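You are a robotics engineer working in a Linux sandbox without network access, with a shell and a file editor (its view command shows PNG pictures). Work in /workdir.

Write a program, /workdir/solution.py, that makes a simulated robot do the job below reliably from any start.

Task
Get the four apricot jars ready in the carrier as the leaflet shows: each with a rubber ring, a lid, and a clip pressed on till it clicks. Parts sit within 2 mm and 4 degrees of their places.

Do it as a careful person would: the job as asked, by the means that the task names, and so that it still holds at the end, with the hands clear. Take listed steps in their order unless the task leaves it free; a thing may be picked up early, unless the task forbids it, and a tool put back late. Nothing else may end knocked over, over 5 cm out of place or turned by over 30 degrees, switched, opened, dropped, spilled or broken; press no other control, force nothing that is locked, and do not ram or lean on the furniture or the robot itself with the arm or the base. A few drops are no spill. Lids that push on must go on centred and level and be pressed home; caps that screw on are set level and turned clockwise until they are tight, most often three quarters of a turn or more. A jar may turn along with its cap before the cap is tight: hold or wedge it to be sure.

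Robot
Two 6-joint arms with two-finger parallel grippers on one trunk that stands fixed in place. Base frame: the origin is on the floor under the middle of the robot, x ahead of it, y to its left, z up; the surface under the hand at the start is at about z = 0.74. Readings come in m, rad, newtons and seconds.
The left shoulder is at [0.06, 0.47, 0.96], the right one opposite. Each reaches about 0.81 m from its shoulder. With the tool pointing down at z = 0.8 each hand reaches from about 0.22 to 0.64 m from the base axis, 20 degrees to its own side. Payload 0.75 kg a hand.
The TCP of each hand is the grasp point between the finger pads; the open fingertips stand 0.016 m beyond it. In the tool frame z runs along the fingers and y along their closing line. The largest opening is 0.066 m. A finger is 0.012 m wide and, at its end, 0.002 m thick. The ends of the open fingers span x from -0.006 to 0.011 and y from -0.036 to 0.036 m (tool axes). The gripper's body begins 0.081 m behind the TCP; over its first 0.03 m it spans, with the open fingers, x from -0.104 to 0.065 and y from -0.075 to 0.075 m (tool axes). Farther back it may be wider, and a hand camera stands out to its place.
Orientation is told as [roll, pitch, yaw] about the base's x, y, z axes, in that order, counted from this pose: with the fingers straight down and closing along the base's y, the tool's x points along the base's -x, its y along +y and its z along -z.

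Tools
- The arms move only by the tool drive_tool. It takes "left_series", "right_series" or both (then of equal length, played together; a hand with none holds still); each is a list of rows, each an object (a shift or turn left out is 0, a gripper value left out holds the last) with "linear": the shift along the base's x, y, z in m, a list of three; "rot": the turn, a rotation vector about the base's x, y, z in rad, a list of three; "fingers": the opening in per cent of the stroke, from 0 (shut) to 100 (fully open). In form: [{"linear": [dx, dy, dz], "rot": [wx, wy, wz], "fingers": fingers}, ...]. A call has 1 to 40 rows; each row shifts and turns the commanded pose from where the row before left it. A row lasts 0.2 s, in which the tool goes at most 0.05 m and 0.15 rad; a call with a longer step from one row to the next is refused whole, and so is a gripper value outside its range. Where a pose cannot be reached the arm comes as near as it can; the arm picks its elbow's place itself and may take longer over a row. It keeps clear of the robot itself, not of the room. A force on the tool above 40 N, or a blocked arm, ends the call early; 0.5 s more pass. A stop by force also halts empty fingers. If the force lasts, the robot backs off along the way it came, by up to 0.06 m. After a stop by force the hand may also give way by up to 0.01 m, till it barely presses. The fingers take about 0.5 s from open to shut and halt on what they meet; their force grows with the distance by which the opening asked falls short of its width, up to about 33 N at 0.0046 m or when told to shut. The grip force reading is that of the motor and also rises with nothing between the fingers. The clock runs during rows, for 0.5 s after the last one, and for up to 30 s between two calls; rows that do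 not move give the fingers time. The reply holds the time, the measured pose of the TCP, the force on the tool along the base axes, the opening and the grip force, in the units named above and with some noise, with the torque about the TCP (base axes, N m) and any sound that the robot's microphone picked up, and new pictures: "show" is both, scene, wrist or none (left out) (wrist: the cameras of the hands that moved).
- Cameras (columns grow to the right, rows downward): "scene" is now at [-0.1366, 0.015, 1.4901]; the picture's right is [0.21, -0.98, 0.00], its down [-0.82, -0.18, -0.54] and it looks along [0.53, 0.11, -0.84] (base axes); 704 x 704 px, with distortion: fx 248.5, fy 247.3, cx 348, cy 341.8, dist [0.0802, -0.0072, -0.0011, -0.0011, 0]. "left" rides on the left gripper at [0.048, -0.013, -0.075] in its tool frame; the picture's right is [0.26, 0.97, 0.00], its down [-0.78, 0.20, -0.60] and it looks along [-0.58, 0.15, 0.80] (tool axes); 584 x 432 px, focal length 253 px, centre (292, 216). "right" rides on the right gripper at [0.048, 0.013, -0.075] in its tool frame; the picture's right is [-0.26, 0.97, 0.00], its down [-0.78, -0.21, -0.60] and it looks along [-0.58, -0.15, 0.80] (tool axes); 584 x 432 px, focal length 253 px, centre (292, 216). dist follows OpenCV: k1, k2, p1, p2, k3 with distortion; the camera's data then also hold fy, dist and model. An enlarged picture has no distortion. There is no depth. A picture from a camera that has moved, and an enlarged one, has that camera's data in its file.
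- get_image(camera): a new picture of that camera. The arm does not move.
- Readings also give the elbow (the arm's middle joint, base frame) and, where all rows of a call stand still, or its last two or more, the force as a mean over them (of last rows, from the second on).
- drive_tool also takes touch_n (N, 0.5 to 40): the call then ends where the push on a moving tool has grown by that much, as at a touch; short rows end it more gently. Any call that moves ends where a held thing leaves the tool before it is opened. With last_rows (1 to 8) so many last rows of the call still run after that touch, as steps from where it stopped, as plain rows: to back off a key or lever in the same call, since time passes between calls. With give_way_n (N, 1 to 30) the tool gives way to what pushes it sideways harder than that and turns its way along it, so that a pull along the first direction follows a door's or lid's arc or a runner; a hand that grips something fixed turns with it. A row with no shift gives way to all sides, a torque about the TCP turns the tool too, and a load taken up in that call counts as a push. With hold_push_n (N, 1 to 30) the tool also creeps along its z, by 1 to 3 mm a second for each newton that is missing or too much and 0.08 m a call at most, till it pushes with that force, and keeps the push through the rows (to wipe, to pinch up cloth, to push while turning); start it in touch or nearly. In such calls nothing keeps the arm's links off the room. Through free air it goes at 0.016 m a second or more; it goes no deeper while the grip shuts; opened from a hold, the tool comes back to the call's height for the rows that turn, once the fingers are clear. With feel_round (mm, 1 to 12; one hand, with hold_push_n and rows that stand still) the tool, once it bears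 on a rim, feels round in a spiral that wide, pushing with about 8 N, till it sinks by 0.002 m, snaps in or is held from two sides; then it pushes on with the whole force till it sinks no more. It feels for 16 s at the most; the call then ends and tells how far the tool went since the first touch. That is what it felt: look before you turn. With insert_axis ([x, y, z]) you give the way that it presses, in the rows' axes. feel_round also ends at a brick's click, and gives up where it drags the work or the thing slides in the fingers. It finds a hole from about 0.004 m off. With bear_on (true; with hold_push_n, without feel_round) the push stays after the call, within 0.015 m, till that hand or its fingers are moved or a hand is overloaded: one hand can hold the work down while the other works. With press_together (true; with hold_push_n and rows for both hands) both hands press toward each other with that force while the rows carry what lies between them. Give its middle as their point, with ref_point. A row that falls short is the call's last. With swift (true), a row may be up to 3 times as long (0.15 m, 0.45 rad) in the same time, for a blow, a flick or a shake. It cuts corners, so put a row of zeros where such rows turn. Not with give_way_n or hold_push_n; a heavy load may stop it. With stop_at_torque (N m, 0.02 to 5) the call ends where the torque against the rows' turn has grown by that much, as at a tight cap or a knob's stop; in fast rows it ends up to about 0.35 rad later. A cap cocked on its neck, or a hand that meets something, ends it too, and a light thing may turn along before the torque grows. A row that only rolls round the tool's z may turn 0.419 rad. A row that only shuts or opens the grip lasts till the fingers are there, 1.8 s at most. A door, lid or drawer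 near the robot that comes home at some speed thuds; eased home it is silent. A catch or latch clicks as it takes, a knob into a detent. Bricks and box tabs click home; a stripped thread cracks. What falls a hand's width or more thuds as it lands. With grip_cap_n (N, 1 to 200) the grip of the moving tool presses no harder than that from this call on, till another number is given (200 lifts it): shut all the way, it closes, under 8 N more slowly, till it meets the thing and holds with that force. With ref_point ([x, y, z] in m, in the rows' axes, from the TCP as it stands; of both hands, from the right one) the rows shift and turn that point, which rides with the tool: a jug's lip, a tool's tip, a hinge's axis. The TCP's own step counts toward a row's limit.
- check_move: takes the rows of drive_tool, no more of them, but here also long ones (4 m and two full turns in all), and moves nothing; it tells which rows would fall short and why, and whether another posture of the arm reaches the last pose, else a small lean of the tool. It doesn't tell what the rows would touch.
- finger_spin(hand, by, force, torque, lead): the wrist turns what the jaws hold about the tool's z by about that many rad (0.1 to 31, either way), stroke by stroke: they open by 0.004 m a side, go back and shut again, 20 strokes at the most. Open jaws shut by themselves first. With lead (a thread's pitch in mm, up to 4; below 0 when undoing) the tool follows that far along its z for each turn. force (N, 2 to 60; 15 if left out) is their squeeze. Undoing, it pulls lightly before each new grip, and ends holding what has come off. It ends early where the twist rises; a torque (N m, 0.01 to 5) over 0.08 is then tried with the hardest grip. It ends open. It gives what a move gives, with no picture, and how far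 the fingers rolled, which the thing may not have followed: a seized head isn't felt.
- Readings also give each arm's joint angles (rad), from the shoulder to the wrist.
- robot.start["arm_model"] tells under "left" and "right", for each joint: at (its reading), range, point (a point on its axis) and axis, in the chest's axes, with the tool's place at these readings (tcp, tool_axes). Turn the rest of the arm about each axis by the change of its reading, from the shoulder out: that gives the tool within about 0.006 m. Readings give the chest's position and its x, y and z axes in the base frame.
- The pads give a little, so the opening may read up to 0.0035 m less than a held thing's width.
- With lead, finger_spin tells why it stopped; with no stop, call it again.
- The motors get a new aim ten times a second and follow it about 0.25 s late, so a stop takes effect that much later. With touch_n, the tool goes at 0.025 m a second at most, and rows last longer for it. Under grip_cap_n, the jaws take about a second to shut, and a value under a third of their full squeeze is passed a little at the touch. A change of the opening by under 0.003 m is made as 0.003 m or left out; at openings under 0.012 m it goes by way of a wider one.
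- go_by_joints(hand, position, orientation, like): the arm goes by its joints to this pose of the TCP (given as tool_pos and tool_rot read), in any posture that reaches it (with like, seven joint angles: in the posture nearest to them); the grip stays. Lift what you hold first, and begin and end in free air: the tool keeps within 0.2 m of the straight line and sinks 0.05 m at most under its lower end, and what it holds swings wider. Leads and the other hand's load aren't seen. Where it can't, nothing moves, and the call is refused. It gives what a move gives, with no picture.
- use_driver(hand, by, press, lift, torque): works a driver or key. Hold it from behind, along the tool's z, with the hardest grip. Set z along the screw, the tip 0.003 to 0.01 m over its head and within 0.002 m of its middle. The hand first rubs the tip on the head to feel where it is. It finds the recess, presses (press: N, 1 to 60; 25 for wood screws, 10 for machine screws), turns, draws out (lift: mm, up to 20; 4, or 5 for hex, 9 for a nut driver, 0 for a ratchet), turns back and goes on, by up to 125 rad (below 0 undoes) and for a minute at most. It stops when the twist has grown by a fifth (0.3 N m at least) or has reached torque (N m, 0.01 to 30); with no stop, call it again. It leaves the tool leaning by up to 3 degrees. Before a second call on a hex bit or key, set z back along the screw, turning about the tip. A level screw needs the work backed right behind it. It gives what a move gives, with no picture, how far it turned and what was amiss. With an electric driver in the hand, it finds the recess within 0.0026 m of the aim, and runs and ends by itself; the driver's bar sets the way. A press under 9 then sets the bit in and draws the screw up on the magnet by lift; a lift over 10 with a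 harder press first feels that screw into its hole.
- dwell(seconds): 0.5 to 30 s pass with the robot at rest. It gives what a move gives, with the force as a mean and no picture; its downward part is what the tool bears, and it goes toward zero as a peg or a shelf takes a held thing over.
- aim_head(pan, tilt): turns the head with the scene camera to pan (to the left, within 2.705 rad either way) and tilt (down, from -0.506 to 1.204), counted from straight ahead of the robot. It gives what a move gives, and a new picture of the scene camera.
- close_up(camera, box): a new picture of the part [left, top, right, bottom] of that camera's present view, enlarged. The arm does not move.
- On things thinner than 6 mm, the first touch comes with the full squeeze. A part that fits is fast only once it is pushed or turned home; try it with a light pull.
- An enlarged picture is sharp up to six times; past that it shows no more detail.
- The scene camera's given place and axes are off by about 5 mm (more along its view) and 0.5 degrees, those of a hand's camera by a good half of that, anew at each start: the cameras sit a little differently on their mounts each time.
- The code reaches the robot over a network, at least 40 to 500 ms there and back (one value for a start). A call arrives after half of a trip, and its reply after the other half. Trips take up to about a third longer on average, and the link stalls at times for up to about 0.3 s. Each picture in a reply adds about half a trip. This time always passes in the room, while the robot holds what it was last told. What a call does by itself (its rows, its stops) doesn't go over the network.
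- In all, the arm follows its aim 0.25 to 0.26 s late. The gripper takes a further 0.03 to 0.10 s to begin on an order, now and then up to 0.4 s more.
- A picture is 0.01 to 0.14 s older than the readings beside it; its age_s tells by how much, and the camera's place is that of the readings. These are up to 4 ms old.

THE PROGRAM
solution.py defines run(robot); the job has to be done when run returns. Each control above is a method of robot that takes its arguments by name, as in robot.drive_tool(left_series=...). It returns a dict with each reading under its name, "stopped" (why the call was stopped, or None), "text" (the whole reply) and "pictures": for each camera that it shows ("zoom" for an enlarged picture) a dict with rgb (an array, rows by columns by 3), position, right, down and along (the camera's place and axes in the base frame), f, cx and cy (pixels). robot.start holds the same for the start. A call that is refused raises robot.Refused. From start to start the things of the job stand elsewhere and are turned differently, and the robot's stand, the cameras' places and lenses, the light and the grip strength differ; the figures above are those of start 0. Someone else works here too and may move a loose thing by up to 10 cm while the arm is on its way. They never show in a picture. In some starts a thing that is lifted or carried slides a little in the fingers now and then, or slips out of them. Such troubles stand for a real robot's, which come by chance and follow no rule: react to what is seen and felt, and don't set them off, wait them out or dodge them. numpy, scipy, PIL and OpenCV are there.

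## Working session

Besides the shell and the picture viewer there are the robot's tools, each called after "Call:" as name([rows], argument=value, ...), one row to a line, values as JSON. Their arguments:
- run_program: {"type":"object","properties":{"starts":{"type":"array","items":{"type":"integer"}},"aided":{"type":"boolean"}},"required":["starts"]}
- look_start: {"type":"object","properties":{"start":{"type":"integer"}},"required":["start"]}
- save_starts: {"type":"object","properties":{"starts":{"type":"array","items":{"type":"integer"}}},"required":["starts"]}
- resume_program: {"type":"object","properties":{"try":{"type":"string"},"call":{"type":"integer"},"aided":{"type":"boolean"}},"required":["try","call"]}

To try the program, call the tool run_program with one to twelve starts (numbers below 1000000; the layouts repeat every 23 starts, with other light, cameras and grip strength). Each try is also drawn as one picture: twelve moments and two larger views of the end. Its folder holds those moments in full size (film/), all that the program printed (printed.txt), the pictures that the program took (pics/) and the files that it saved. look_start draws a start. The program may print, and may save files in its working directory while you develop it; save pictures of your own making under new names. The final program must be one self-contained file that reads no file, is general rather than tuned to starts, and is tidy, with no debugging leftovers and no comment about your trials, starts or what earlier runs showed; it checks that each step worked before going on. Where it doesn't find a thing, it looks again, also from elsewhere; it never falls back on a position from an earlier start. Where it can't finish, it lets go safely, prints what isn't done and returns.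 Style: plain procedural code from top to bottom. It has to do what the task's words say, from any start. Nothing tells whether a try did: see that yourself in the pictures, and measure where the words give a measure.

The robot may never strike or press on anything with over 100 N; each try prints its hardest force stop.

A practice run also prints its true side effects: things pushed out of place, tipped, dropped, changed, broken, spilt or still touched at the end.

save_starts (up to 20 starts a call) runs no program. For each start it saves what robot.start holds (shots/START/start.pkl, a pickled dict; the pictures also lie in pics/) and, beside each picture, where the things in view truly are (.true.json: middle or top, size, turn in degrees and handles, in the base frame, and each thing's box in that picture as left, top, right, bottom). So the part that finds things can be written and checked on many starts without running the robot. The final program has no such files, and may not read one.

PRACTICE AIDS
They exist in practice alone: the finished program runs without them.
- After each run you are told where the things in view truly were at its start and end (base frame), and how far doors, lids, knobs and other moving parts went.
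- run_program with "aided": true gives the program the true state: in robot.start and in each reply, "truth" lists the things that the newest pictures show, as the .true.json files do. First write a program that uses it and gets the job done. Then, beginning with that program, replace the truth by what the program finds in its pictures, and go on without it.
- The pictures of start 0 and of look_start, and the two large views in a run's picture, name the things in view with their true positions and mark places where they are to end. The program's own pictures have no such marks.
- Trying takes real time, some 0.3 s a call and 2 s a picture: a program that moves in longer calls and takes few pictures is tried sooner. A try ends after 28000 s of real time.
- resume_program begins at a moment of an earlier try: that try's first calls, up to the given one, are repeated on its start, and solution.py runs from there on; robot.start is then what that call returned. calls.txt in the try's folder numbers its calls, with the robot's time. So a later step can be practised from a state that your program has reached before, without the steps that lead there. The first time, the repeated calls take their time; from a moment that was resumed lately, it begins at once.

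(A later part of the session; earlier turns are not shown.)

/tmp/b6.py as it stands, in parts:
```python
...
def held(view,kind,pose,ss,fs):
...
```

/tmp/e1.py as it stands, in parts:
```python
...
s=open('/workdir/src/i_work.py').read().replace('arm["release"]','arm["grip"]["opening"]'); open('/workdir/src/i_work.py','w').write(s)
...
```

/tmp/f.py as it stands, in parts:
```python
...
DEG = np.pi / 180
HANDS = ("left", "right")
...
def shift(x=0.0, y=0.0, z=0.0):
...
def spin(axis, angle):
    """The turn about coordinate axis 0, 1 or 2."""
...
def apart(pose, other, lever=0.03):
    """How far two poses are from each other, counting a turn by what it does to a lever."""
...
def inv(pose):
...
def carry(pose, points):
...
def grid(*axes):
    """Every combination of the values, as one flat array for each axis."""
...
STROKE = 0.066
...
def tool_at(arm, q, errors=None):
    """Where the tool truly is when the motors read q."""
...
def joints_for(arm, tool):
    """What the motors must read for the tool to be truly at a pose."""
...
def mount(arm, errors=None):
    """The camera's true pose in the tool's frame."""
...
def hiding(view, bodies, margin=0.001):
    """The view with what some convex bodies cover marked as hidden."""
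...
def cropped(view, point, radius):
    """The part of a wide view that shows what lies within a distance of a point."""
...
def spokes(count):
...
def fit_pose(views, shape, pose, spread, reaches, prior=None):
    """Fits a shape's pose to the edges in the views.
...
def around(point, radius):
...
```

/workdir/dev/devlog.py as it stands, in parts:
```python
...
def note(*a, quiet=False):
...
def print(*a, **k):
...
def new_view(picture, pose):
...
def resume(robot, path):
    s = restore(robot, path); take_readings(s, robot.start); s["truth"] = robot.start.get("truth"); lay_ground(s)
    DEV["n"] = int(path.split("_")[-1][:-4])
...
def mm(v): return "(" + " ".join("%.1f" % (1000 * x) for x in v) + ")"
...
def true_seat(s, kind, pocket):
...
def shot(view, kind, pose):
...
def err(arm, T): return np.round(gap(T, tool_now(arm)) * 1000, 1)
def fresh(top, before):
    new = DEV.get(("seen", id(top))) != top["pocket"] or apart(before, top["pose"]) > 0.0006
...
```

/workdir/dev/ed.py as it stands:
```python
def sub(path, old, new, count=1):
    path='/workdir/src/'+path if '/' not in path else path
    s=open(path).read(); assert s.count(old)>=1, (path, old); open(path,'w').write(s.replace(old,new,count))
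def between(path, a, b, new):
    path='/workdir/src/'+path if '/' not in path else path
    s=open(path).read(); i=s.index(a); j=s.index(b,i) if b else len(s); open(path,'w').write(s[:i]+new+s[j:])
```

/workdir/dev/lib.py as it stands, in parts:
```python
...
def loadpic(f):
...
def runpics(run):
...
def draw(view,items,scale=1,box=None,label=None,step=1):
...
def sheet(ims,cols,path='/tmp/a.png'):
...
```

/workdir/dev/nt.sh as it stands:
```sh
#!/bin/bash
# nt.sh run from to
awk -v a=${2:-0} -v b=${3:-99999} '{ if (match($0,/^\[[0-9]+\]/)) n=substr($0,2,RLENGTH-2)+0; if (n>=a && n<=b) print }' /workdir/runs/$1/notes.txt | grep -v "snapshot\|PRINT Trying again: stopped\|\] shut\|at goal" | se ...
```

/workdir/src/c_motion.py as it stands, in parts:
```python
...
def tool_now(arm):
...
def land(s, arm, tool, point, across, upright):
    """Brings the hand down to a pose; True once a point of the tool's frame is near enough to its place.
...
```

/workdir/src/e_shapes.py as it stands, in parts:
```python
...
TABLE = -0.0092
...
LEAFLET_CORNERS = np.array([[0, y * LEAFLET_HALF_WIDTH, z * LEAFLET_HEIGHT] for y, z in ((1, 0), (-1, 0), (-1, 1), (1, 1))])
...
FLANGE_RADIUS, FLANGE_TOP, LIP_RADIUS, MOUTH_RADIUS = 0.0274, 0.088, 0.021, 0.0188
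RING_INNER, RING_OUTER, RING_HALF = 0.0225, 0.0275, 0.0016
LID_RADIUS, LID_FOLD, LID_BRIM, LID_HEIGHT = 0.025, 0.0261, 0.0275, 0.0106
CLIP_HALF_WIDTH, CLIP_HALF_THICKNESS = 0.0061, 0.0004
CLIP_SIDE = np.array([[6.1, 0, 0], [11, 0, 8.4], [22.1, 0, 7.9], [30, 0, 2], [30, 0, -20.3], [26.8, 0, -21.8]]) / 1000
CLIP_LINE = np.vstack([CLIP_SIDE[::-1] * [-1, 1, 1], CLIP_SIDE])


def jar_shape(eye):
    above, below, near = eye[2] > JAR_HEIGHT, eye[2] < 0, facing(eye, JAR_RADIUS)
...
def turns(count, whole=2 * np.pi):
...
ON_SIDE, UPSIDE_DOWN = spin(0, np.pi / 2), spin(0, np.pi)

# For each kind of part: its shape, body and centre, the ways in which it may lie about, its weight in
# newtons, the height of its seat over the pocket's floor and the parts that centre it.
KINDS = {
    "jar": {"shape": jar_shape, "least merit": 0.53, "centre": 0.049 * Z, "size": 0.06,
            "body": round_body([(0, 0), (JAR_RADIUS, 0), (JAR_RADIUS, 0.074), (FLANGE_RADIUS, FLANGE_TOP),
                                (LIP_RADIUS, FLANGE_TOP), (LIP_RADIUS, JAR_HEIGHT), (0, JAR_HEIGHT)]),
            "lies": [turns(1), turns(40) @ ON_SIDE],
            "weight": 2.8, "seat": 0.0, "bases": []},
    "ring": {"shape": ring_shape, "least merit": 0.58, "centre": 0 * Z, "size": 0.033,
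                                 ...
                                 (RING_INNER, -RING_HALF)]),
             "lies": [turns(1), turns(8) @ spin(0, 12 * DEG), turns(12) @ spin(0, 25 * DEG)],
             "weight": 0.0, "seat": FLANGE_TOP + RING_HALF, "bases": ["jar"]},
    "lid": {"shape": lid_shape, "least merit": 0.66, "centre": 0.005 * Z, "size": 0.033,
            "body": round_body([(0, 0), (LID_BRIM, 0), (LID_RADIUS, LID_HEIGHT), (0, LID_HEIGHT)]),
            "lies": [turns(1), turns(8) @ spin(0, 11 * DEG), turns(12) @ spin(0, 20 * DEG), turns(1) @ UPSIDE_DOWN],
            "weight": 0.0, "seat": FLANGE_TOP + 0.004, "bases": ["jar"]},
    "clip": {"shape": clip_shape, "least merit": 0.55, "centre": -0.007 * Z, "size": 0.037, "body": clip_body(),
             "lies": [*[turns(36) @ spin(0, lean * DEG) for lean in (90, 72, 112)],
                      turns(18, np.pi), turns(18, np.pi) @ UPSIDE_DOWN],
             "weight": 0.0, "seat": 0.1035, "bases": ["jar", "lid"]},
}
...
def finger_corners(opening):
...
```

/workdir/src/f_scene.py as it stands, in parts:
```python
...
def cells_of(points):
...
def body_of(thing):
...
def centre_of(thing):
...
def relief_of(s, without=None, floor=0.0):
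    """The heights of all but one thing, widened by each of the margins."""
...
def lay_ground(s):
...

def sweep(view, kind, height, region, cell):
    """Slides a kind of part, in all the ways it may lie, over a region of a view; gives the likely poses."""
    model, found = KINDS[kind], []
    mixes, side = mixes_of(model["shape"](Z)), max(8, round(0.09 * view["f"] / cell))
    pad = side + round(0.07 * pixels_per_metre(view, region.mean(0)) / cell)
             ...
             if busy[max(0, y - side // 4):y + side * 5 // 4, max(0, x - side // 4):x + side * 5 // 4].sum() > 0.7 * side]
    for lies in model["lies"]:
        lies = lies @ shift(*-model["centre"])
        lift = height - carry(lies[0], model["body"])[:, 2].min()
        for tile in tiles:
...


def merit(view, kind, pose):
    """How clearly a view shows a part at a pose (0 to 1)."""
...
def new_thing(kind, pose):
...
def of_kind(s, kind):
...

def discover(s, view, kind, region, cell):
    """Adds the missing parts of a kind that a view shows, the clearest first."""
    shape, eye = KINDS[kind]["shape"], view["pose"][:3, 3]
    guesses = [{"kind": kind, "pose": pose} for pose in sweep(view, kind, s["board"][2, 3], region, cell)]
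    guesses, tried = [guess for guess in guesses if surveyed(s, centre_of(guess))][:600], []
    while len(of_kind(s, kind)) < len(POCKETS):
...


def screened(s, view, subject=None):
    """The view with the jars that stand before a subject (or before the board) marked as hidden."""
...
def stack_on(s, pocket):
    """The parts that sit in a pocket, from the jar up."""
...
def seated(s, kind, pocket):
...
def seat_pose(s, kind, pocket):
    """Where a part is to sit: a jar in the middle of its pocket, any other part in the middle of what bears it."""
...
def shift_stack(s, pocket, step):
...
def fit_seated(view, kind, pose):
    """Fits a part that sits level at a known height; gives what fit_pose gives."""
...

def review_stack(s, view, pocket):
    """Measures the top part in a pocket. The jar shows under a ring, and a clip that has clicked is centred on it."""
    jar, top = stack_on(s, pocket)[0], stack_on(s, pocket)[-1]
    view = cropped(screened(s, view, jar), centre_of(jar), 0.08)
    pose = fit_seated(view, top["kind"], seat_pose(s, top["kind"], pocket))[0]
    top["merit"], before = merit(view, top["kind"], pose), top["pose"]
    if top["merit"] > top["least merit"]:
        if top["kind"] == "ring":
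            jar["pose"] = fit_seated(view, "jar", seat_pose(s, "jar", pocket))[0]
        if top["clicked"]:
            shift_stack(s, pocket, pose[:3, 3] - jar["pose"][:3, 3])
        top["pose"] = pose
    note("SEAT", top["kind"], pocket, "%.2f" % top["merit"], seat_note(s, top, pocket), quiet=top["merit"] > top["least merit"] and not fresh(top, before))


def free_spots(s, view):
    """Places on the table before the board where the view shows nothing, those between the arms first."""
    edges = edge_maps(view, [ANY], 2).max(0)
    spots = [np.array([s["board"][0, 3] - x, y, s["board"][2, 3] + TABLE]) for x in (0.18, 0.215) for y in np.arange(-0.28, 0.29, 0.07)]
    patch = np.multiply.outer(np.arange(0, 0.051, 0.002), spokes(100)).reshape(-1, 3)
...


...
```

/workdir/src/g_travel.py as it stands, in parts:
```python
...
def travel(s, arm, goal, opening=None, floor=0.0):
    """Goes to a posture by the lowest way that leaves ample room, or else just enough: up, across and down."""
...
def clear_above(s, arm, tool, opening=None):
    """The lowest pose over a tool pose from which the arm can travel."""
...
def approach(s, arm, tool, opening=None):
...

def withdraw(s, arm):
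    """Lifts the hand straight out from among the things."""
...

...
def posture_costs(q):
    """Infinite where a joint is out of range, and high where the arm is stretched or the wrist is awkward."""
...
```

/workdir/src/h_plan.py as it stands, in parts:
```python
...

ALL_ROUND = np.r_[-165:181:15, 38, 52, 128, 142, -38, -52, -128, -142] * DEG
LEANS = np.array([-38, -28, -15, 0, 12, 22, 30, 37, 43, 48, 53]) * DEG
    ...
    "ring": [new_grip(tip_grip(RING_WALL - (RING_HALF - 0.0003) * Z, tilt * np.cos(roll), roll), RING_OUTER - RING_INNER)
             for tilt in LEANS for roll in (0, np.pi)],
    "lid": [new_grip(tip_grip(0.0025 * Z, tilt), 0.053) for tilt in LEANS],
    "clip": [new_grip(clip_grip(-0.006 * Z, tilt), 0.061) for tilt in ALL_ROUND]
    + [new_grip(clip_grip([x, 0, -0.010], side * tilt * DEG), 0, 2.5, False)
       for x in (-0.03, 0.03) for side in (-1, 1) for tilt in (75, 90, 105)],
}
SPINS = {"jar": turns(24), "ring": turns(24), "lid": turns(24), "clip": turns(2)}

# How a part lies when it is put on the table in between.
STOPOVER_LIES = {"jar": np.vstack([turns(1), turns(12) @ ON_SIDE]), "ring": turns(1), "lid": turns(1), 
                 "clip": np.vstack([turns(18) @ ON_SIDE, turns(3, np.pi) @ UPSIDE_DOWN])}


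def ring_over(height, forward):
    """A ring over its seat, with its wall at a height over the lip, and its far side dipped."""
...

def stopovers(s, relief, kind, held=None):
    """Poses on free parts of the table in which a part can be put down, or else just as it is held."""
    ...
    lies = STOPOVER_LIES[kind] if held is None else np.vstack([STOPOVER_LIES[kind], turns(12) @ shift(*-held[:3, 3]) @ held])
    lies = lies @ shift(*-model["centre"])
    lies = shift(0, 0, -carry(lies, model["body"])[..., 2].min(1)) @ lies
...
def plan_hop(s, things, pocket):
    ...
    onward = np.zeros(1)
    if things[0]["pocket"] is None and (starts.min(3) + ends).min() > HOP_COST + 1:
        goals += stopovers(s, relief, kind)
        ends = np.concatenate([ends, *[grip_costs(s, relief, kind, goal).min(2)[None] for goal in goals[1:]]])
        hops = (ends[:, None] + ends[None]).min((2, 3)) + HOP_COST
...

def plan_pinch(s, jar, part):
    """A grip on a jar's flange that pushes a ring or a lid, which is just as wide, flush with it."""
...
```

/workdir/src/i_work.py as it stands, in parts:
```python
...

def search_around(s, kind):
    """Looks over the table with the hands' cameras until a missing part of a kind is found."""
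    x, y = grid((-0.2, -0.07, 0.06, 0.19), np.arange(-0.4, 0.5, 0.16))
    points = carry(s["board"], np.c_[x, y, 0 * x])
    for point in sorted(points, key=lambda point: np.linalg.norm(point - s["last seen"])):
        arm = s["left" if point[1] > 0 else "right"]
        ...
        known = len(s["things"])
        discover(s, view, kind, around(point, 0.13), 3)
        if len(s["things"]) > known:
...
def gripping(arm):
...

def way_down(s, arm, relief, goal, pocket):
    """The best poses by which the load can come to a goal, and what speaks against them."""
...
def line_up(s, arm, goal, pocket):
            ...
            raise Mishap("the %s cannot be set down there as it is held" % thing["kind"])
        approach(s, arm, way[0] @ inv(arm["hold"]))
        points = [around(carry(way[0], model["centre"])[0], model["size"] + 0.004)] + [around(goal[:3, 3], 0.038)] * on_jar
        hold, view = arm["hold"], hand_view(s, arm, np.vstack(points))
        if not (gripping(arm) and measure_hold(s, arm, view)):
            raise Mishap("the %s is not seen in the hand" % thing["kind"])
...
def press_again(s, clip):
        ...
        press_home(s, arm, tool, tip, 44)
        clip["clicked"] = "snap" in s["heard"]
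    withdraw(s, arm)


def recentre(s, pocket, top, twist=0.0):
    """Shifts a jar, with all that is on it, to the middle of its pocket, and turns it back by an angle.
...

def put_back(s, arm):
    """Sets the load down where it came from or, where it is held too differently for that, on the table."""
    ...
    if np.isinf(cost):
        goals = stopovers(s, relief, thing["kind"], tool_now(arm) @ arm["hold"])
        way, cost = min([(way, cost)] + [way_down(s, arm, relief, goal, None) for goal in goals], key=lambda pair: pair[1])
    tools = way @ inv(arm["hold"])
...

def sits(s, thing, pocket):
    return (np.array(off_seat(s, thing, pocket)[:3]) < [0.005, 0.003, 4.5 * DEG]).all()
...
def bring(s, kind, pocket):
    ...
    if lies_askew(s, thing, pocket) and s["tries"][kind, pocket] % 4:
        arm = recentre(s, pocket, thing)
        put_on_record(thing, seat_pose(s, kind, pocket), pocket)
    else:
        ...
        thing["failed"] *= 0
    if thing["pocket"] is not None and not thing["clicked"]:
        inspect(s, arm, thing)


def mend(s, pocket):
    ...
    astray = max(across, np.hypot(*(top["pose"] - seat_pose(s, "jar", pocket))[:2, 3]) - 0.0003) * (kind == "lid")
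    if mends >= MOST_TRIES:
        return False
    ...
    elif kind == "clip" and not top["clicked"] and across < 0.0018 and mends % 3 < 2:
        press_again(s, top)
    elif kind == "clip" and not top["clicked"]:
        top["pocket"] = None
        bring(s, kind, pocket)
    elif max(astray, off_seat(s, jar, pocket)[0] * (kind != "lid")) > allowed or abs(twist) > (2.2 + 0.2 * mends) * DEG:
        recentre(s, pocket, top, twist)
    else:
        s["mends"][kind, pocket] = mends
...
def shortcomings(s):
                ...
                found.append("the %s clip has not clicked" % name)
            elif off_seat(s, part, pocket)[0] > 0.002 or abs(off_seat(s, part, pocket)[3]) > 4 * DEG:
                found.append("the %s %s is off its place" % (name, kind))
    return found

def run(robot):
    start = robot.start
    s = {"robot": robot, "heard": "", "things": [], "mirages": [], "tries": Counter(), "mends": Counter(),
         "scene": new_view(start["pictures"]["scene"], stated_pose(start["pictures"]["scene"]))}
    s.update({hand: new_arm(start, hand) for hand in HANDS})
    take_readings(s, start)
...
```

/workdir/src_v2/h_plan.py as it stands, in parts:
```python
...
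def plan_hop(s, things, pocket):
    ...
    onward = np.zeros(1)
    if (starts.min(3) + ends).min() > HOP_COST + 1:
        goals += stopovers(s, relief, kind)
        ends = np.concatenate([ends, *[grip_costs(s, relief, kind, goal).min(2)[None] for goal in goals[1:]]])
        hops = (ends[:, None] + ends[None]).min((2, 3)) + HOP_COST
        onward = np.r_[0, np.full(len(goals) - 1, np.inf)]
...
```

View /tmp/a.png

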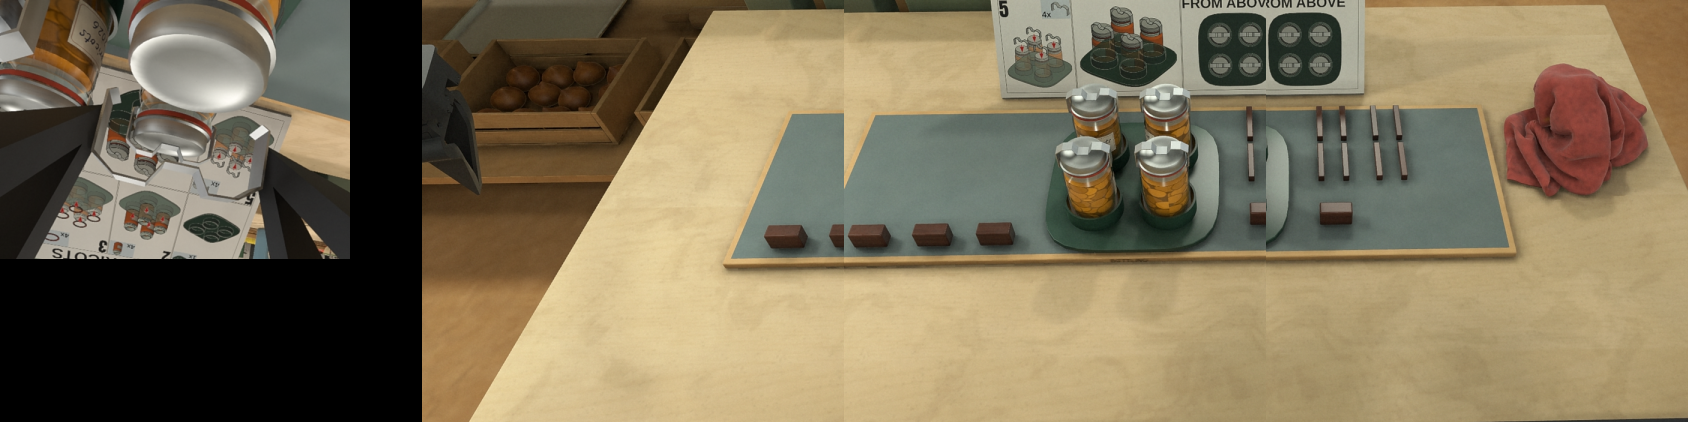

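```bash
cd /workdir && cp -r src src_v4 && cat > /tmp/e.py <<'E'
exec(open('/workdir/dev/ed.py').read())
# ---- shapes
sub('e_shapes.py','''CLIP_LINE = np.vstack([CLIP_SIDE[::-1] * [-1, 1, 1], CLIP_SIDE])
''','''CLIP_LINE = np.vstack([CLIP_SIDE[::-1] * [-1, 1, 1], CLIP_SIDE])
CLIP_FACETS = np.array([[end + side * CLIP_HALF_WIDTH * Y for end in ends for side in (-1, 1)]
                        for ends in zip(CLIP_LINE, CLIP_LINE[1:])])
''')
sub('e_shapes.py','''# For each kind of part: its shape, body and centre, the ways in which it may lie about, its weight in
# newtons, the height of its seat over the pocket's floor and the parts that centre it.
''','''# For each kind of part: its shape, body and centre, the ways in which it may lie about, or lean after a
# fall, its weight in newtons, the height of its seat over the pocket's floor and the parts that centre it.
''')
sub('e_shapes.py','''            "lies": [turns(1), turns(40) @ ON_SIDE],
''','''            "lies": [turns(1), turns(40) @ ON_SIDE], "leans": (15, 70, 110, 180),
''')
sub('e_shapes.py','''turns(12) @ spin(0, 25 * DEG)],
''','''turns(12) @ spin(0, 25 * DEG)], "leans": (40, 55, 68, 80),
''')
sub('e_shapes.py','''turns(1) @ UPSIDE_DOWN],
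            "weight": 0.0, "seat": FLANGE_TOP + 0.004''','''turns(1) @ UPSIDE_DOWN],
            "leans": (40, 58, 75, 100, 120, 140, 160),
            "weight": 0.0, "seat": FLANGE_TOP + 0.004''')
sub('e_shapes.py','''turns(18, np.pi) @ UPSIDE_DOWN],
''','''turns(18, np.pi) @ UPSIDE_DOWN], "leans": (25, 50, 135, 158),
''')
# ---- scene
sub('f_scene.py','''def sweep(view, kind, height, region, cell):
    """Slides a kind of part, in all the ways it may lie, over a region of a view; gives the likely poses."""
    model, found = KINDS[kind], []
''','''def sweep(view, kind, height, region, cell, fallen=False):
    """Slides a kind of part, in all the ways it may lie, over a region of a view; gives the likely poses.

    A part that has fallen may also lean on something, or lie on top of it.
    """
    model, found = KINDS[kind], []
    ways = [(lies, height) for lies in model["lies"]]
    if fallen:
        ways += [(lies, height + over) for lies in model["lies"] for over in (0.015, 0.03)]
        ways += [(turns(24) @ spin(0, lean * DEG), height + 0.004) for lean in model["leans"]]
''')
sub('f_scene.py','''    for lies in model["lies"]:
        lies = lies @ shift(*-model["centre"])
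        lift = height - carry''','''    for lies, floor in ways:
        lies = lies @ shift(*-model["centre"])
        lift = floor - carry''')
sub('f_scene.py','''def discover(s, view, kind, region, cell):
    """Adds the missing parts of a kind that a view shows, the clearest first."""
    shape, eye = KINDS[kind]["shape"], view["pose"][:3, 3]
    guesses = [{"kind": kind, "pose": pose} for pose in sweep(view, kind, s["board"][2, 3], region, cell)]
''','''def discover(s, view, kind, region, cell, fallen=False):
    """Adds the missing parts of a kind that a view shows, the clearest first."""
    shape, eye = KINDS[kind]["shape"], view["pose"][:3, 3]
    guesses = [{"kind": kind, "pose": pose} for pose in sweep(view, kind, s["board"][2, 3], region, cell, fallen)]
''')
between('f_scene.py','def review_stack(','def free_spots','''def review_stack(s, view, pocket):
    """Checks the top part in a pocket and measures it, unless it is a lid, whose gleam misleads from afar.

    The jar shows under a ring, and a clip that has clicked is centred on it.
    """
    jar, top = stack_on(s, pocket)[0], stack_on(s, pocket)[-1]
    view = cropped(screened(s, view, jar), centre_of(jar), 0.08)
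    pose = fit_seated(view, top["kind"], seat_pose(s, top["kind"], pocket))[0]
    top["merit"] = merit(view, top["kind"], pose)
    if top["merit"] > top["least merit"] and top["kind"] != "lid":
        if top["kind"] == "ring":
            jar["pose"] = fit_seated(view, "jar", seat_pose(s, "jar", pocket))[0]
        if top["clicked"]:
            shift_stack(s, pocket, pose[:3, 3] - jar["pose"][:3, 3])
        top["pose"] = pose
    note("SEAT", pocket, "%.2f" % top["merit"], seat_note(s, top, pocket), quiet=top["merit"] > top["least merit"] and not fresh(top))


''')
# ---- plan
sub('h_plan.py','''ALL_ROUND = ''','''def facet_grip(facet, side, tilt, short):
    """A pinch on a facet of the clip from one of its rims, with the fingertips drawn back by a length."""
    along = facet[-1] - facet[1]
    return (shift(*facet.mean(0)) @ spin(1, np.arctan2(along[0], along[2])) @ shift(0, -side * short, 0)
            @ clip_grip(0 * Z, side * tilt))


ALL_ROUND = ''')
between('h_plan.py','''             for tilt in LEANS for roll in (0, np.pi)],''','SPINS = ','''             for tilt in LEANS for roll in (0, np.pi)]
    + [new_grip(shift(*RING_WALL) @ ON_SIDE @ pad_grip(0 * Z, azimuth, tilt * DEG), 2 * RING_HALF, 2, False)
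       for azimuth in (0, np.pi) for tilt in (-40, -20, 0, 20, 40)],
    "lid": [new_grip(tip_grip(0.0025 * Z, tilt), 0.053) for tilt in LEANS]
    + [new_grip(shift(0, 0, LID_HEIGHT) @ UPSIDE_DOWN @ tip_grip(0.0025 * Z, tilt), 2 * LID_BRIM, 2, False)
       for tilt in np.r_[LEANS, 58 * DEG, 63 * DEG]],
    "clip": [new_grip(clip_grip(-0.006 * Z, tilt), 0.061) for tilt in ALL_ROUND]
    + [new_grip(facet_grip(facet, side, tilt * DEG, short), 0, 2.5 + 200 * short, False)
       for facet in CLIP_FACETS[[1, 2, 8, 9]] for side in (-1, 1) for tilt in (70, 90, 110) for short in (0, 0.005)],
}
''')
between('h_plan.py','# How a part lies when','def ring_over','''# How a part lies when it is put on the table in between. A ring or a lid that is let go at a lean falls flat.
STOPOVER_LIES = {"jar": np.vstack([turns(1), turns(12) @ ON_SIDE]), "ring": turns(1), "lid": turns(1),
                 "clip": np.vstack([turns(18) @ ON_SIDE, turns(3, np.pi) @ UPSIDE_DOWN])}
TOPPLING_LIES = turns(12) @ spin(1, 66 * DEG)


''')
between('h_plan.py','def stopovers(','    lies = lies @ shift','''def stopovers(s, relief, kind, lies):
    """Poses on free parts of the table in which a part can be put down."""
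    model, table = KINDS[kind], s["board"][2, 3] + TABLE
    patch = np.multiply.outer((0, 0.025, 0.045), spokes(16))
    spots = [spot for spot in s["spots"] if relief[cells_of(spot + patch)].max() < table + 0.001]
''')
sub('h_plan.py','''    if things[0]["pocket"] is None and (starts.min(3) + ends).min() > HOP_COST + 1:
        goals += stopovers(s, relief, kind)
''','''    if (starts.min(3) + ends).min() > HOP_COST + 1:
        tipped = kind in ("ring", "lid") and all(thing["pose"][2, 2] < 0.7 for thing in things)
        goals += stopovers(s, relief, kind, np.vstack([STOPOVER_LIES[kind]] + [TOPPLING_LIES] * tipped))
''')
between('h_plan.py','def plan_pinch(',None,'''def plan_pinch(s, pocket, parts):
    """A grip on a jar's flange that pushes its ring and its lid, which are just as wide, flush with it.

    The fingers keep off a clip's legs. Among equal grips, each try takes another one.
    """
    jar = seated(s, "jar", pocket)
    offsets = np.array([carry(part["pose"], 0.012 * Z)[0] - centre_of(jar) for part in parts]) * [1, 1, 0]
    pinches = np.array([tip_grip((FLANGE_TOP - 0.006) * Z, tilt) for tilt in LEANS])
    tools = (shift(*jar["pose"][:3, 3] + offsets[-1] / 3) @ SPINS["jar"][:, None] @ pinches).reshape(-1, 4, 4)
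    costs = np.abs(np.cross(tools[:, None, :3, 1], offsets)[..., 2]).max(1) / 0.0004
    costs += s["chance"].random(len(SPINS["jar"])).repeat(len(pinches))
    if parts[-1]["kind"] == "clip":
        costs[np.abs(tools[:, :3, 1] @ parts[-1]["pose"][:3, 0]) > np.cos(41 * DEG)] = np.inf
    arm, tool = easiest(s, tools, STROKE, KINDS["jar"]["weight"], costs)
    return {"thing": jar, "arm": arm, "grip": new_grip(inv(jar["pose"]) @ tool, 2 * FLANGE_RADIUS), "tool": tool,
            "goal": jar["pose"], "choice": None}
''')
# ---- travel
sub('g_travel.py','''def withdraw(s, arm):''','''def skirt_carrier(s, arm, tool):
    """Takes a load round the carrier, as far as the arm reaches, until the way to a tool pose does not lead across it."""
    start, middle = tool_now(arm), s["carrier"][:3, 3]
    first, last = [np.arctan2(place[1], -place[0]) for pose in (start, tool) for place in [(pose @ arm["hold"])[:3, 3] - middle]]
    round_by = np.sign(last - first) * max(0, abs(last - first) - 45 * DEG)
    count = int(np.ceil(abs(round_by) / (60 * DEG) - 0.15))
    postures = np.linspace(arm["q"], joints_for(arm, tool), count + 1)[1:]
    for angle, pose in zip(np.linspace(first, first + round_by, count + 1)[1:], tool_at(arm, postures)):
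        place = middle + 0.16 * np.array([-np.cos(angle), np.sin(angle), 0]) + (start @ arm["hold"] - s["carrier"])[2, 3] * Z
        q = joints_for(arm, clear_above(s, arm, shift(*place - (pose @ arm["hold"])[:3, 3]) @ pose))
        if posture_costs(q) < 1.5:
            travel(s, arm, q)


def withdraw(s, arm):''')
# ---- work
sub('i_work.py','''def search_around(s, kind):
    """Looks over the table with the hands' cameras until a missing part of a kind is found."""
    x, y = grid((-0.2, -0.07, 0.06, 0.19), np.arange(-0.4, 0.5, 0.16))
    points = carry(s["board"], np.c_[x, y, 0 * x])
''','''def look_under_clip(s, arm, pocket):
    """Measures how the lid and the ring lie under a clip that has clicked, and so is centred on the jar."""
    jar, ring, lid, clip = stack_on(s, pocket)
    view = screened(s, look_at(s, arm, centre_of(clip), KINDS["clip"]["size"] + 0.004, clip), jar)
    seen = fit_seated(view, "clip", clip["pose"])[0]
    seen, _, clip_share, _ = fit_pose([view], clip_shape, seen, [0.002] * 3 + [1e-4, 1e-4, 0.04], (3, 2, 1.5, 1.5))
    note("under clip", "%.2f" % clip_share, mm(seen[:3, 3] - clip["pose"][:3, 3]), shot(view, "clip", seen))
    view = hiding(view, [carry(seen, facet) for facet in CLIP_FACETS], 0.0005)
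    for part in (lid, ring):
        flush = shift(*seen[:3, 3] + (KINDS[part["kind"]]["seat"] - KINDS["clip"]["seat"]) * Z)
        pose, _, share, hits = fit_seated(view, part["kind"], flush)
        if min(share, clip_share) > 0.4 and hits >= 10:
            part["pose"] = shift(*jar["pose"][:3, 3] + KINDS[part["kind"]]["seat"] * Z) @ inv(flush) @ pose
        note("under", part["kind"], "%.2f" % share, hits, mm((pose - flush)[:2, 3]), "TRUE", true_seat(s, part["kind"], pocket).split(" tilt")[0], "jar", true_seat(s, "jar", pocket).split(" tilt")[0], shot(view, part["kind"], pose))
        view = hiding(view, [carry(pose, KINDS[part["kind"]]["body"][::3])], 0)


def search_around(s, kind):
    """Looks over the table and between the jars with the hands' cameras until a missing part of a kind is found."""
    x, y = grid((-0.2, -0.07, 0.06, 0.19), np.arange(-0.4, 0.5, 0.16))
    points = np.vstack([carry(s["board"], np.c_[x, y, 0 * x]), carry(s["carrier"], 0.04 * spokes(4) + 0.03 * Z)])
''')
sub('i_work.py','''discover(s, view, kind, around(point, 0.13), 3)''','''discover(s, view, kind, around(point, 0.13), 3, True)''')
sub('i_work.py','def way_down(s, arm, relief','def way_down(arm, relief')
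sub('i_work.py','way_down(s, arm,','way_down(arm,',9)
sub('i_work.py','''        approach(s, arm, way[0] @ inv(arm["hold"]))
        points''','''        if thing["kind"] != "jar":
            skirt_carrier(s, arm, way[0] @ inv(arm["hold"]))
        approach(s, arm, way[0] @ inv(arm["hold"]))
        points''')
sub('i_work.py','''        if not (gripping(arm) and measure_hold(s, arm, view)):''','''        if not (gripping(arm) and (measure_hold(s, arm, view) or not arm["grip"]["seats"])):''')
sub('i_work.py','''        goals = stopovers(s, relief, thing["kind"], tool_now(arm) @ arm["hold"])
''','''        held = tool_now(arm) @ arm["hold"]
        lies = np.vstack([STOPOVER_LIES[thing["kind"]], turns(12) @ shift(*-held[:3, 3]) @ held])
        goals = stopovers(s, relief, thing["kind"], lies)
''')
between('i_work.py','def recentre(','def put_back','''def recentre(s, pocket, parts, twist=0.0):
    """Pinches a jar and the parts on it flush, shifts them to the middle of their pocket and turns them back by an angle.

    Gives the arm that did it.
    """
    plan = plan_pinch(s, pocket, parts)
    arm, jar, middle = plan["arm"], plan["thing"], seat_pose(s, "jar", pocket)[:3, 3]
    reach_for(s, plan)
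    grasp(s, plan)
    tool = tool_now(arm)
    for part in stack_on(s, pocket):
        part["pose"] = shift(*-tool[:2, 1] * carry(inv(tool), centre_of(part))[0, 1]) @ part["pose"]
    base = jar["pose"][:3, 3]
    goal = shift(*middle + 0.001 * Z) @ spin(2, -twist) @ shift(*-base) @ tool
    note("recentre", parts[-1]["kind"], pocket, mm(middle - base), "twist %.1f" % (twist / DEG), arm["hand"], "tilt %.0f" % (np.arccos(-tool[2, 2]) / DEG), "closing", np.round(tool[:2, 1], 2), last(arm))
    try:
        land(s, arm, goal, carry(inv(tool), base)[0], 0.0004, 0.0012)
        shift_stack(s, pocket, middle - base)
    finally:
        let_go(s, arm)
    return arm


''')
sub('i_work.py','''        arm = recentre(s, pocket, thing)
''','''        arm = recentre(s, pocket, [thing])
''')
sub('i_work.py','''    if thing["pocket"] is not None and not thing["clicked"]:
        inspect(s, arm, thing)
''','''    if thing["clicked"]:
        look_under_clip(s, arm, pocket)
    elif thing["pocket"] is not None:
        inspect(s, arm, thing)
''')
sub('i_work.py','''def sits(s, thing, pocket):''','''def spread_of(s, pocket):
    """How far the parts in a pocket are, at the worst, from its middle or from their jar's."""
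    places = np.array([part["pose"][:2, 3] for part in stack_on(s, pocket)])
    return np.linalg.norm(np.vstack([places - places[0], places - seat_pose(s, "jar", pocket)[:2, 3]]), axis=1).max()


def sits(s, thing, pocket):''')
between('i_work.py','''    jar, top = stack_on(s, pocket)[0], stack_on(s, pocket)[-1]
    kind, (across''','''    if mends >= MOST''','''    top = stack_on(s, pocket)[-1]
    kind, (across, _, _, twist) = top["kind"], off_seat(s, top, pocket)
    mends = s["mends"][kind, pocket]
    allowed = (0.001 if kind == "clip" else 0.0017) + 0.00007 * mends
''')
sub('i_work.py','''        press_again(s, top)
    elif''','''        arm = press_again(s, top)
        if top["clicked"]:
            look_under_clip(s, arm, pocket)
    elif''')
sub('i_work.py','''    elif max(astray, off_seat(s, jar, pocket)[0] * (kind != "lid")) > allowed or abs(twist) > (2.2 + 0.2 * mends) * DEG:
        recentre(s, pocket, top, twist)
''','''    elif spread_of(s, pocket) > allowed or abs(twist) > (2.2 + 0.1 * mends) * DEG:
        arm = recentre(s, pocket, stack_on(s, pocket), twist)
        if top["clicked"]:
            look_under_clip(s, arm, pocket)
''')
sub('i_work.py','''        clip["clicked"] = "snap" in s["heard"]
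    withdraw(s, arm)
''','''        clip["clicked"] = "snap" in s["heard"]
    withdraw(s, arm)
    return arm
''')
sub('i_work.py','''            elif off_seat(s, part, pocket)[0] > 0.002 or abs(off_seat(s, part, pocket)[3]) > 4 * DEG:
                found.append("the %s %s is off its place" % (name, kind))
''','''            elif kind == "clip" and (spread_of(s, pocket) > 0.002 or abs(off_seat(s, part, pocket)[3]) > 4 * DEG):
                found.append("the parts in the %s pocket are off their places" % name)
''')
sub('i_work.py','''"mends": Counter(),
''','''"mends": Counter(),
         "chance": np.random.default_rng(0),
''')
# dev notes
between('/workdir/dev/devlog.py','def fresh(',None,'''def fresh(top):
    old = DEV.get(("seen", id(top))); new = old is None or old[0] != top["pocket"] or apart(old[1], top["pose"]) > 0.0006
    if new: DEV["seen", id(top)] = top["pocket"], top["pose"]
    return new
def seat_note(s, top, pocket):
    mid = seat_pose(s, "jar", pocket)
    return " ".join(p["kind"][0] + mm((p["pose"] - mid)[:2, 3]) for p in stack_on(s, pocket)) + " tw %.1f TRUE " % (off_seat(s, top, pocket)[3] / DEG) + " ".join(true_seat(s, p["kind"], pocket).split(" tilt")[0].replace(".0 ", " ") for p in stack_on(s, pocket)) + true_seat(s, top["kind"], pocket).split(")")[-1]
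''')
sub('/workdir/dev/devlog.py','s["truth"] = robot.start.get("truth"); lay_ground(s)','s["truth"] = robot.start.get("truth"); lay_ground(s); s.setdefault("chance", np.random.default_rng(0))')
E
python3 /tmp/e.py && cat dev/t8.py | head -30; ls runs/039_start66/state_* runs/039_start48/state_*
```

```text
exec(open('/tmp/t1.py').read())
def lean(T): return int(np.degrees(np.arccos(-T[2,2])))
for k in map(int,sys.argv[1:]):
    s=pickle.load(open(f'/workdir/dev/data/state{k}.pkl','rb')); t=time.time(); out=[]
    s['carrier']=s['board']
    for x in s['things']: x['failed']=new_thing(x['kind'],0)['failed']
    for kind in KINDS:
        line=[]
        for pocket in range(4):
            for a in range(5):
                free=[x for x in of_kind(s,kind) if x['pocket'] is None]
                if not free: line.append('none'); s['things'].append(dict(new_thing(kind,seat_pose(s,kind,pocket)),pocket=pocket)); break
                p=plan_hop(s,free,pocket)
                if p is None: line.append('FAIL%s'%[tuple(int(u) for u in carry(inv(s['board']),centre_of(x))[0]*1000) for x in free]); free[0].update(pose=seat_pose(s,kind,pocket),pocket=pocket); break
                line.append('%s%d:%.1f%s'%(p['arm']['hand'][0],lean(p['tool']),p['cost'],'' if p['pocket'] is not None else '>' if p['grip']['seats'] else '>>'))
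                p['thing'].update(pose=p['goal'],pocket=p['pocket'])
                if p['pocket'] is not None: break
        out.append(' '.join(line).replace('> ','>'))
    print(k,' | '.join(out),'%.0fs'%(time.time()-t),flush=True)
runs/039_start48/state_1003.pkl
runs/039_start48/state_1039.pkl
runs/039_start48/state_106.pkl
runs/039_start48/state_143.pkl
runs/039_start48/state_171.pkl
runs/039_start48/state_201.pkl
runs/039_start48/state_238.pkl
runs/039_start48/state_242.pkl
runs/039_start48/state_273.pkl
runs/039_start48/state_296.pkl
runs/039_start48/state_314.pkl
runs/039_start48/state_343.pkl
runs/039_start48/state_353.pkl
runs/039_start48/state_381.pkl
runs/039_start48/state_412.pkl
runs/039_start48/state_42.pkl
runs/039_start48/state_431.pkl
runs/039_start48/state_445.pkl
runs/039_start48/state_464.pkl
runs/039_start48/state_528.pkl
runs/039_start48/state_591.pkl
runs/039_start48/state_654.pkl
runs/039_start48/state_717.pkl
runs/039_start48/state_747.pkl
runs/039_start48/state_75.pkl
runs/039_start48/state_764.pkl
runs/039_start48/state_792.pkl
runs/039_start48/state_825.pkl
runs/039_start48/state_851.pkl
runs/039_start48/state_890.pkl
runs/039_start48/state_9.pkl
runs/039_start48/state_919.pkl
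runs/039_start48/state_955.pkl
runs/039_start48/state_976.pkl
runs/039_start66/state_101.pkl
runs/039_start66/state_134.pkl
runs/039_start66/state_163.pkl
runs/039_start66/state_194.pkl
runs/039_start66/state_220.pkl
runs/039_start66/state_254.pkl
runs/039_start66/state_287.pkl
runs/039_start66/state_321.pkl
runs/039_start66/state_357.pkl
runs/039_start66/state_386.pkl
runs/039_start66/state_41.pkl
runs/039_start66/state_420.pkl
runs/039_start66/state_453.pkl
runs/039_start66/state_487.pkl
runs/039_start66/state_507.pkl
runs/039_start66/state_534.pkl
runs/039_start66/state_559.pkl
runs/039_start66/state_592.pkl
runs/039_start66/state_615.pkl
runs/039_start66/state_651.pkl
runs/039_start66/state_655.pkl
runs/039_start66/state_662.pkl
runs/039_start66/state_677.pkl
runs/039_start66/state_681.pkl
runs/039_start66/state_708.pkl
runs/039_start66/state_739.pkl
runs/039_start66/state_75.pkl
runs/039_start66/state_757.pkl
runs/039_start66/state_765.pkl
runs/039_start66/state_772.pkl
runs/039_start66/state_779.pkl
runs/039_start66/state_786.pkl
runs/039_start66/state_793.pkl
runs/039_start66/state_800.pkl
runs/039_start66/state_807.pkl
runs/039_start66/state_814.pkl
runs/039_start66/state_821.pkl
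runs/039_start66/state_828.pkl
runs/039_start66/state_835.pkl
runs/039_start66/state_842.pkl
runs/039_start66/state_849.pkl
runs/039_start66/state_856.pkl
runs/039_start66/state_863.pkl
runs/039_start66/state_870.pkl
runs/039_start66/state_9.pkl
```

```bash
cd /workdir && cat > dev/t9.py <<'E'
exec(open('/workdir/dev/lib.py').read())
import time
def load(p):
    s=pickle.load(open('/workdir/runs/'+p,'rb')); lay_ground(s); s['chance']=np.random.default_rng(0)
    for x in s['things']: x['failed']=new_thing(x['kind'],0)['failed']
    return s
def lean(T): return int(np.degrees(np.arccos(-T[2,2])))
def tell(s,p):
    if p is None: return 'NONE'
    g=inv(s['board'])@p['goal']
    return '%s grip %d lean %d cost %.1f -> %s tilt %.0f'%(p['arm']['hand'],p['choice'][1],lean(p['tool']),p['cost'],np.round(g[:3,3]*1000),np.degrees(np.arccos(g[2,2])))
E
cat > /tmp/t.py <<'E'
exec(open('/workdir/dev/t9.py').read())
s=load('039_start66/state_793.pkl')
for x in loose_parts(s,'clip'):
    t=time.time(); print(np.round(carry(inv(s['board']),centre_of(x))*1000), tell(s,plan_hop(s,[x],3)), '%.1fs'%(time.time()-t))
s=load('039_start66/state_453.pkl')
print([ (t['kind'],t['pocket']) for t in s['things']])
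for kind,rot in (('lid',UPSIDE_DOWN),('lid',spin(0,100*DEG)),('ring',spin(0,80*DEG)),('ring',spin(1,80*DEG))):
  for xy in ((-0.2,0.1),(0.03,0.2),(0.0,-0.3),(-0.15,-0.15)):
    x=of_kind(s,kind)[-1]; x['pocket']=None
    p=rot@shift(*-KINDS[kind]['centre']); p=shift(0,0,-carry(p,KINDS[kind]['body'])[:,2].min())@p
    x['pose']=s['board']@shift(*xy,0)@p
    t=time.time(); print(kind,xy,tell(s,plan_hop(s,[x],3)), '%.1fs'%(time.time()-t))
E
python3 /tmp/t.py
```

```text
[[-89. 141.   5.]] right grip 14 lean 44 cost 4.4 -> [-45.  46. 111.] tilt 0 1.1s
[('jar', 2), ('jar', 1), ('jar', 3), ('ring', 0), ('ring', 2), ('ring', 3), ('ring', 1), ('lid', None), ('lid', None), ('lid', 0), ('lid', None), ('clip', None), ('clip', None), ('clip', None), ('clip', None), ('jar', 0)]
lid (-0.2, 0.1) NONE 0.7s
lid (0.03, 0.2) NONE 0.6s
lid (0.0, -0.3) NONE 0.7s
lid (-0.15, -0.15) NONE 0.7s
lid (-0.2, 0.1) right grip 10 lean 46 cost 1.5 -> [-46.  45. 100.] tilt 0 0.1s
lid (0.03, 0.2) left grip 23 lean 17 cost 6.7 -> [-215.  214.   16.] tilt 66 0.7s
lid (0.0, -0.3) right grip 10 lean 54 cost 4.2 -> [-46.  45. 100.] tilt 0 0.7s
lid (-0.15, -0.15) right grip 10 lean 46 cost 1.4 -> [-46.  45. 100.] tilt 0 0.1s
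ring (-0.2, 0.1) right grip 0 lean 42 cost 0.5 -> [-46.  45.  98.] tilt 0 0.1s
ring (0.03, 0.2) left grip 27 lean 11 cost 6.9 -> [-215.  148.   17.] tilt 66 1.3s
ring (0.0, -0.3) right grip 1 lean 41 cost 0.5 -> [-46.  45.  98.] tilt 0 0.1s
ring (-0.15, -0.15) NONE 1.3s
ring (-0.2, 0.1) left grip 21 lean 27 cost 0.7 -> [-46.  45.  98.] tilt 0 0.1s
ring (0.03, 0.2) left grip 22 lean 11 cost 6.9 -> [-215.  -62.   17.] tilt 66 1.3s
ring (0.0, -0.3) right grip 20 lean 30 cost 5.6 -> [-46.  45.  98.] tilt 0 1.3s
ring (-0.15, -0.15) right grip 21 lean 27 cost 1.3 -> [-46.  45.  98.] tilt 0 0.1s
```

```bash
cd /workdir && cat > /tmp/t.py <<'E'
exec(open('/workdir/dev/t9.py').read())
s=load('039_start66/state_453.pkl'); kind='lid'
x=of_kind(s,kind)[-1]; relief=relief_of(s,x); n=len(LEANS)
print(np.round(np.r_[LEANS,58*DEG,63*DEG]/DEG))
for xy in ((-0.2,0.1),(0.03,0.2),(0.0,-0.3),(-0.2,0.25),(0.1,0.4)):
    p=UPSIDE_DOWN@shift(*-KINDS[kind]['centre']); p=shift(0,0,-carry(p,KINDS[kind]['body'])[:,2].min())@p
    x['pose']=s['board']@shift(*xy,0 if xy[0]>-0.11 else TABLE)@p
    print(xy, np.round(grip_costs(s,relief,kind,x['pose']).min((0,2))[n:],1))
for tilt in (55,60,66,72):
  for h in (0,0.015,0.03):
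    G=stopovers(s,relief,kind,turns(12)@spin(1,tilt*DEG))
    print(tilt,h,len(G),np.round(np.min([grip_costs(s,relief,kind,shift(0,0,h)@g).min((0,2))[n:] for g in G],0),1))
E
python3 /tmp/t.py
```

```text
[-38. -28. -15.   0.  12.  22.  30.  37.  43.  48.  53.  58.  63.]
(-0.2, 0.1) [1.1 1.  1.  1.  1.  1.  1.1 1.1 1.2 1.3 1.5 inf inf]
(0.03, 0.2) [1.1 1.  1.  inf 1.1 1.  1.1 1.1 1.2 1.3 1.5 inf inf]
(0.0, -0.3) [1.2 1.  1.  1.  1.  1.  1.1 1.1 1.2 1.4 1.6 2.3 inf]
(-0.2, 0.25) [1.1 1.  1.  1.  1.  1.  1.1 1.1 1.2 1.3 1.5 inf inf]
(0.1, 0.4) [1.1 1.  1.  3.5 1.  1.  1.1 1.1 1.2 1.3 1.5 1.7 inf]
55 0 72 [inf inf inf inf inf inf inf inf inf inf inf inf inf]
55 0.015 72 [inf inf inf inf inf inf inf inf inf inf inf inf inf]
55 0.03 72 [inf inf inf inf inf inf inf inf inf inf inf inf 1.9]
60 0 72 [inf inf inf inf inf inf inf inf inf inf inf inf inf]
60 0.015 72 [inf inf inf inf inf inf inf inf inf inf inf inf 1.6]
60 0.03 72 [inf inf inf inf inf inf inf inf inf inf inf 1.9 1.6]
66 0 72 [inf inf inf inf inf inf inf inf inf inf inf inf 1.4]
66 0.015 72 [inf inf inf inf inf inf inf inf inf inf 2.1 1.6 1.4]
66 0.03 72 [inf inf inf inf inf inf inf inf inf 2.3 1.8 1.6 1.4]
72 0 72 [inf inf inf inf inf inf inf inf inf inf 1.5 1.4 1.3]
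72 0.015 72 [2.3 inf inf inf inf inf inf inf inf 2.  1.5 1.4 1.3]
72 0.03 72 [2.3 inf inf inf inf inf inf inf 2.3 1.8 1.5 1.4 1.3]
```

```bash
cd /workdir && cat > /tmp/e.py <<'E'
exec(open('/workdir/dev/ed.py').read())
between('h_plan.py','''        tipped = kind in''','''        ends = np.concatenate''','''        goals += stopovers(s, relief, kind, STOPOVER_LIES[kind])
        if kind in ("ring", "lid") and all(thing["pose"][2, 2] < 0.7 for thing in things):
            goals += [shift(0, 0, 0.015) @ goal for goal in stopovers(s, relief, kind, TOPPLING_LIES)]
''')
sub('h_plan.py','''       for tilt in np.r_[LEANS, 58 * DEG, 63 * DEG]],''','''       for tilt in np.r_[LEANS, 58 * DEG]],''')
E
python3 /tmp/e.py; W=150 bash dev/nt.sh 039_start48 440 730; cat > /tmp/t.py <<'E'
exec(open('/workdir/dev/t9.py').read())
run='/workdir/runs/039_start48'; P=runpics(run); V=pickle.load(open(run+'/views.pkl','rb')); L={d['n']:d for d in pickle.load(open(run+'/log.pkl','rb'))}
s=load('039_start48/state_464.pkl'); T=s['truth']; T=T['things'] if isinstance(T,dict) else T
print([(t['name'],t['centre'],t['tilt']) for t in T if 'rubber' in t['name']], s['board'][:3,3])
ims=[]
for v in V:
    n=v['call']
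    if 464<n<500 and L[n]['kw'].get('camera') in HANDS:
        h=L[n]['kw']['camera']; view=new_view(loadpic(P[n]),v['pose']); tool=v['pose']@inv(mount(s[h]))
        view=hiding(view,[carry(tool,f) for f in finger_corners(STROKE)])
        view=hiding(view,[carry(s["leaflet"], LEAFLET_CORNERS)] + [body_of(thing)[::9] for thing in s["things"]])
        ims.append(draw(view,[],0.6,label=n))
sheet(ims[:12],4)
E
python3 /tmp/t.py
```

```text
[441] recentre ring 0 (0.8 -0.7 0.0) twist 0.0 left tilt 43 closing [0.86 0.51] offset (0.2 -0.1) F [ 2. -1. -0.] open 54.2
[449] SEAT ring 0 0.77 (0.0 -0.1) tw 0.0 jar (-1.0 0.7) TRUE (-1.0 1.0 0.4) tilt 0 yaw -134 jar (-0.0 1.0 0.0)
[457] recentre ring 2 (1.1 -0.1 0.0) twist 0.0 left tilt 22 closing [0.71 0.71] offset (0.1 0.1) F [ 1. -2.  0.] open 54.4
[527] PRINT Setback: no ring is found
[590] PRINT Setback: no ring is found
[653] PRINT Setback: no ring is found
[716] PRINT Setback: no ring is found
[723] see lid 0.91 moved (-0.3 0.2 0.2) err (0.2 -0.8 0.0) tilt 0/0 
[723] PLAN lid 0 @-112,-243,5 t0 right 9 10 tilt 48 cost 1.5 seat
[726] hover lid 0.79/0.78 moved (-0.2 0.1 -0.4) err (-0.0 -0.7 -0.3) tilt 0/0 
[('rubber ring', [0.495, 0.03, 0.847], 0), ('rubber ring', [0.585, 0.119, 0.847], 0), ('rubber ring', [0.554, 0.14, 0.783], 105), ('rubber ring', [0.584, 0.03, 0.847], 0)] [0.5362 0.0748 0.7541]
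```

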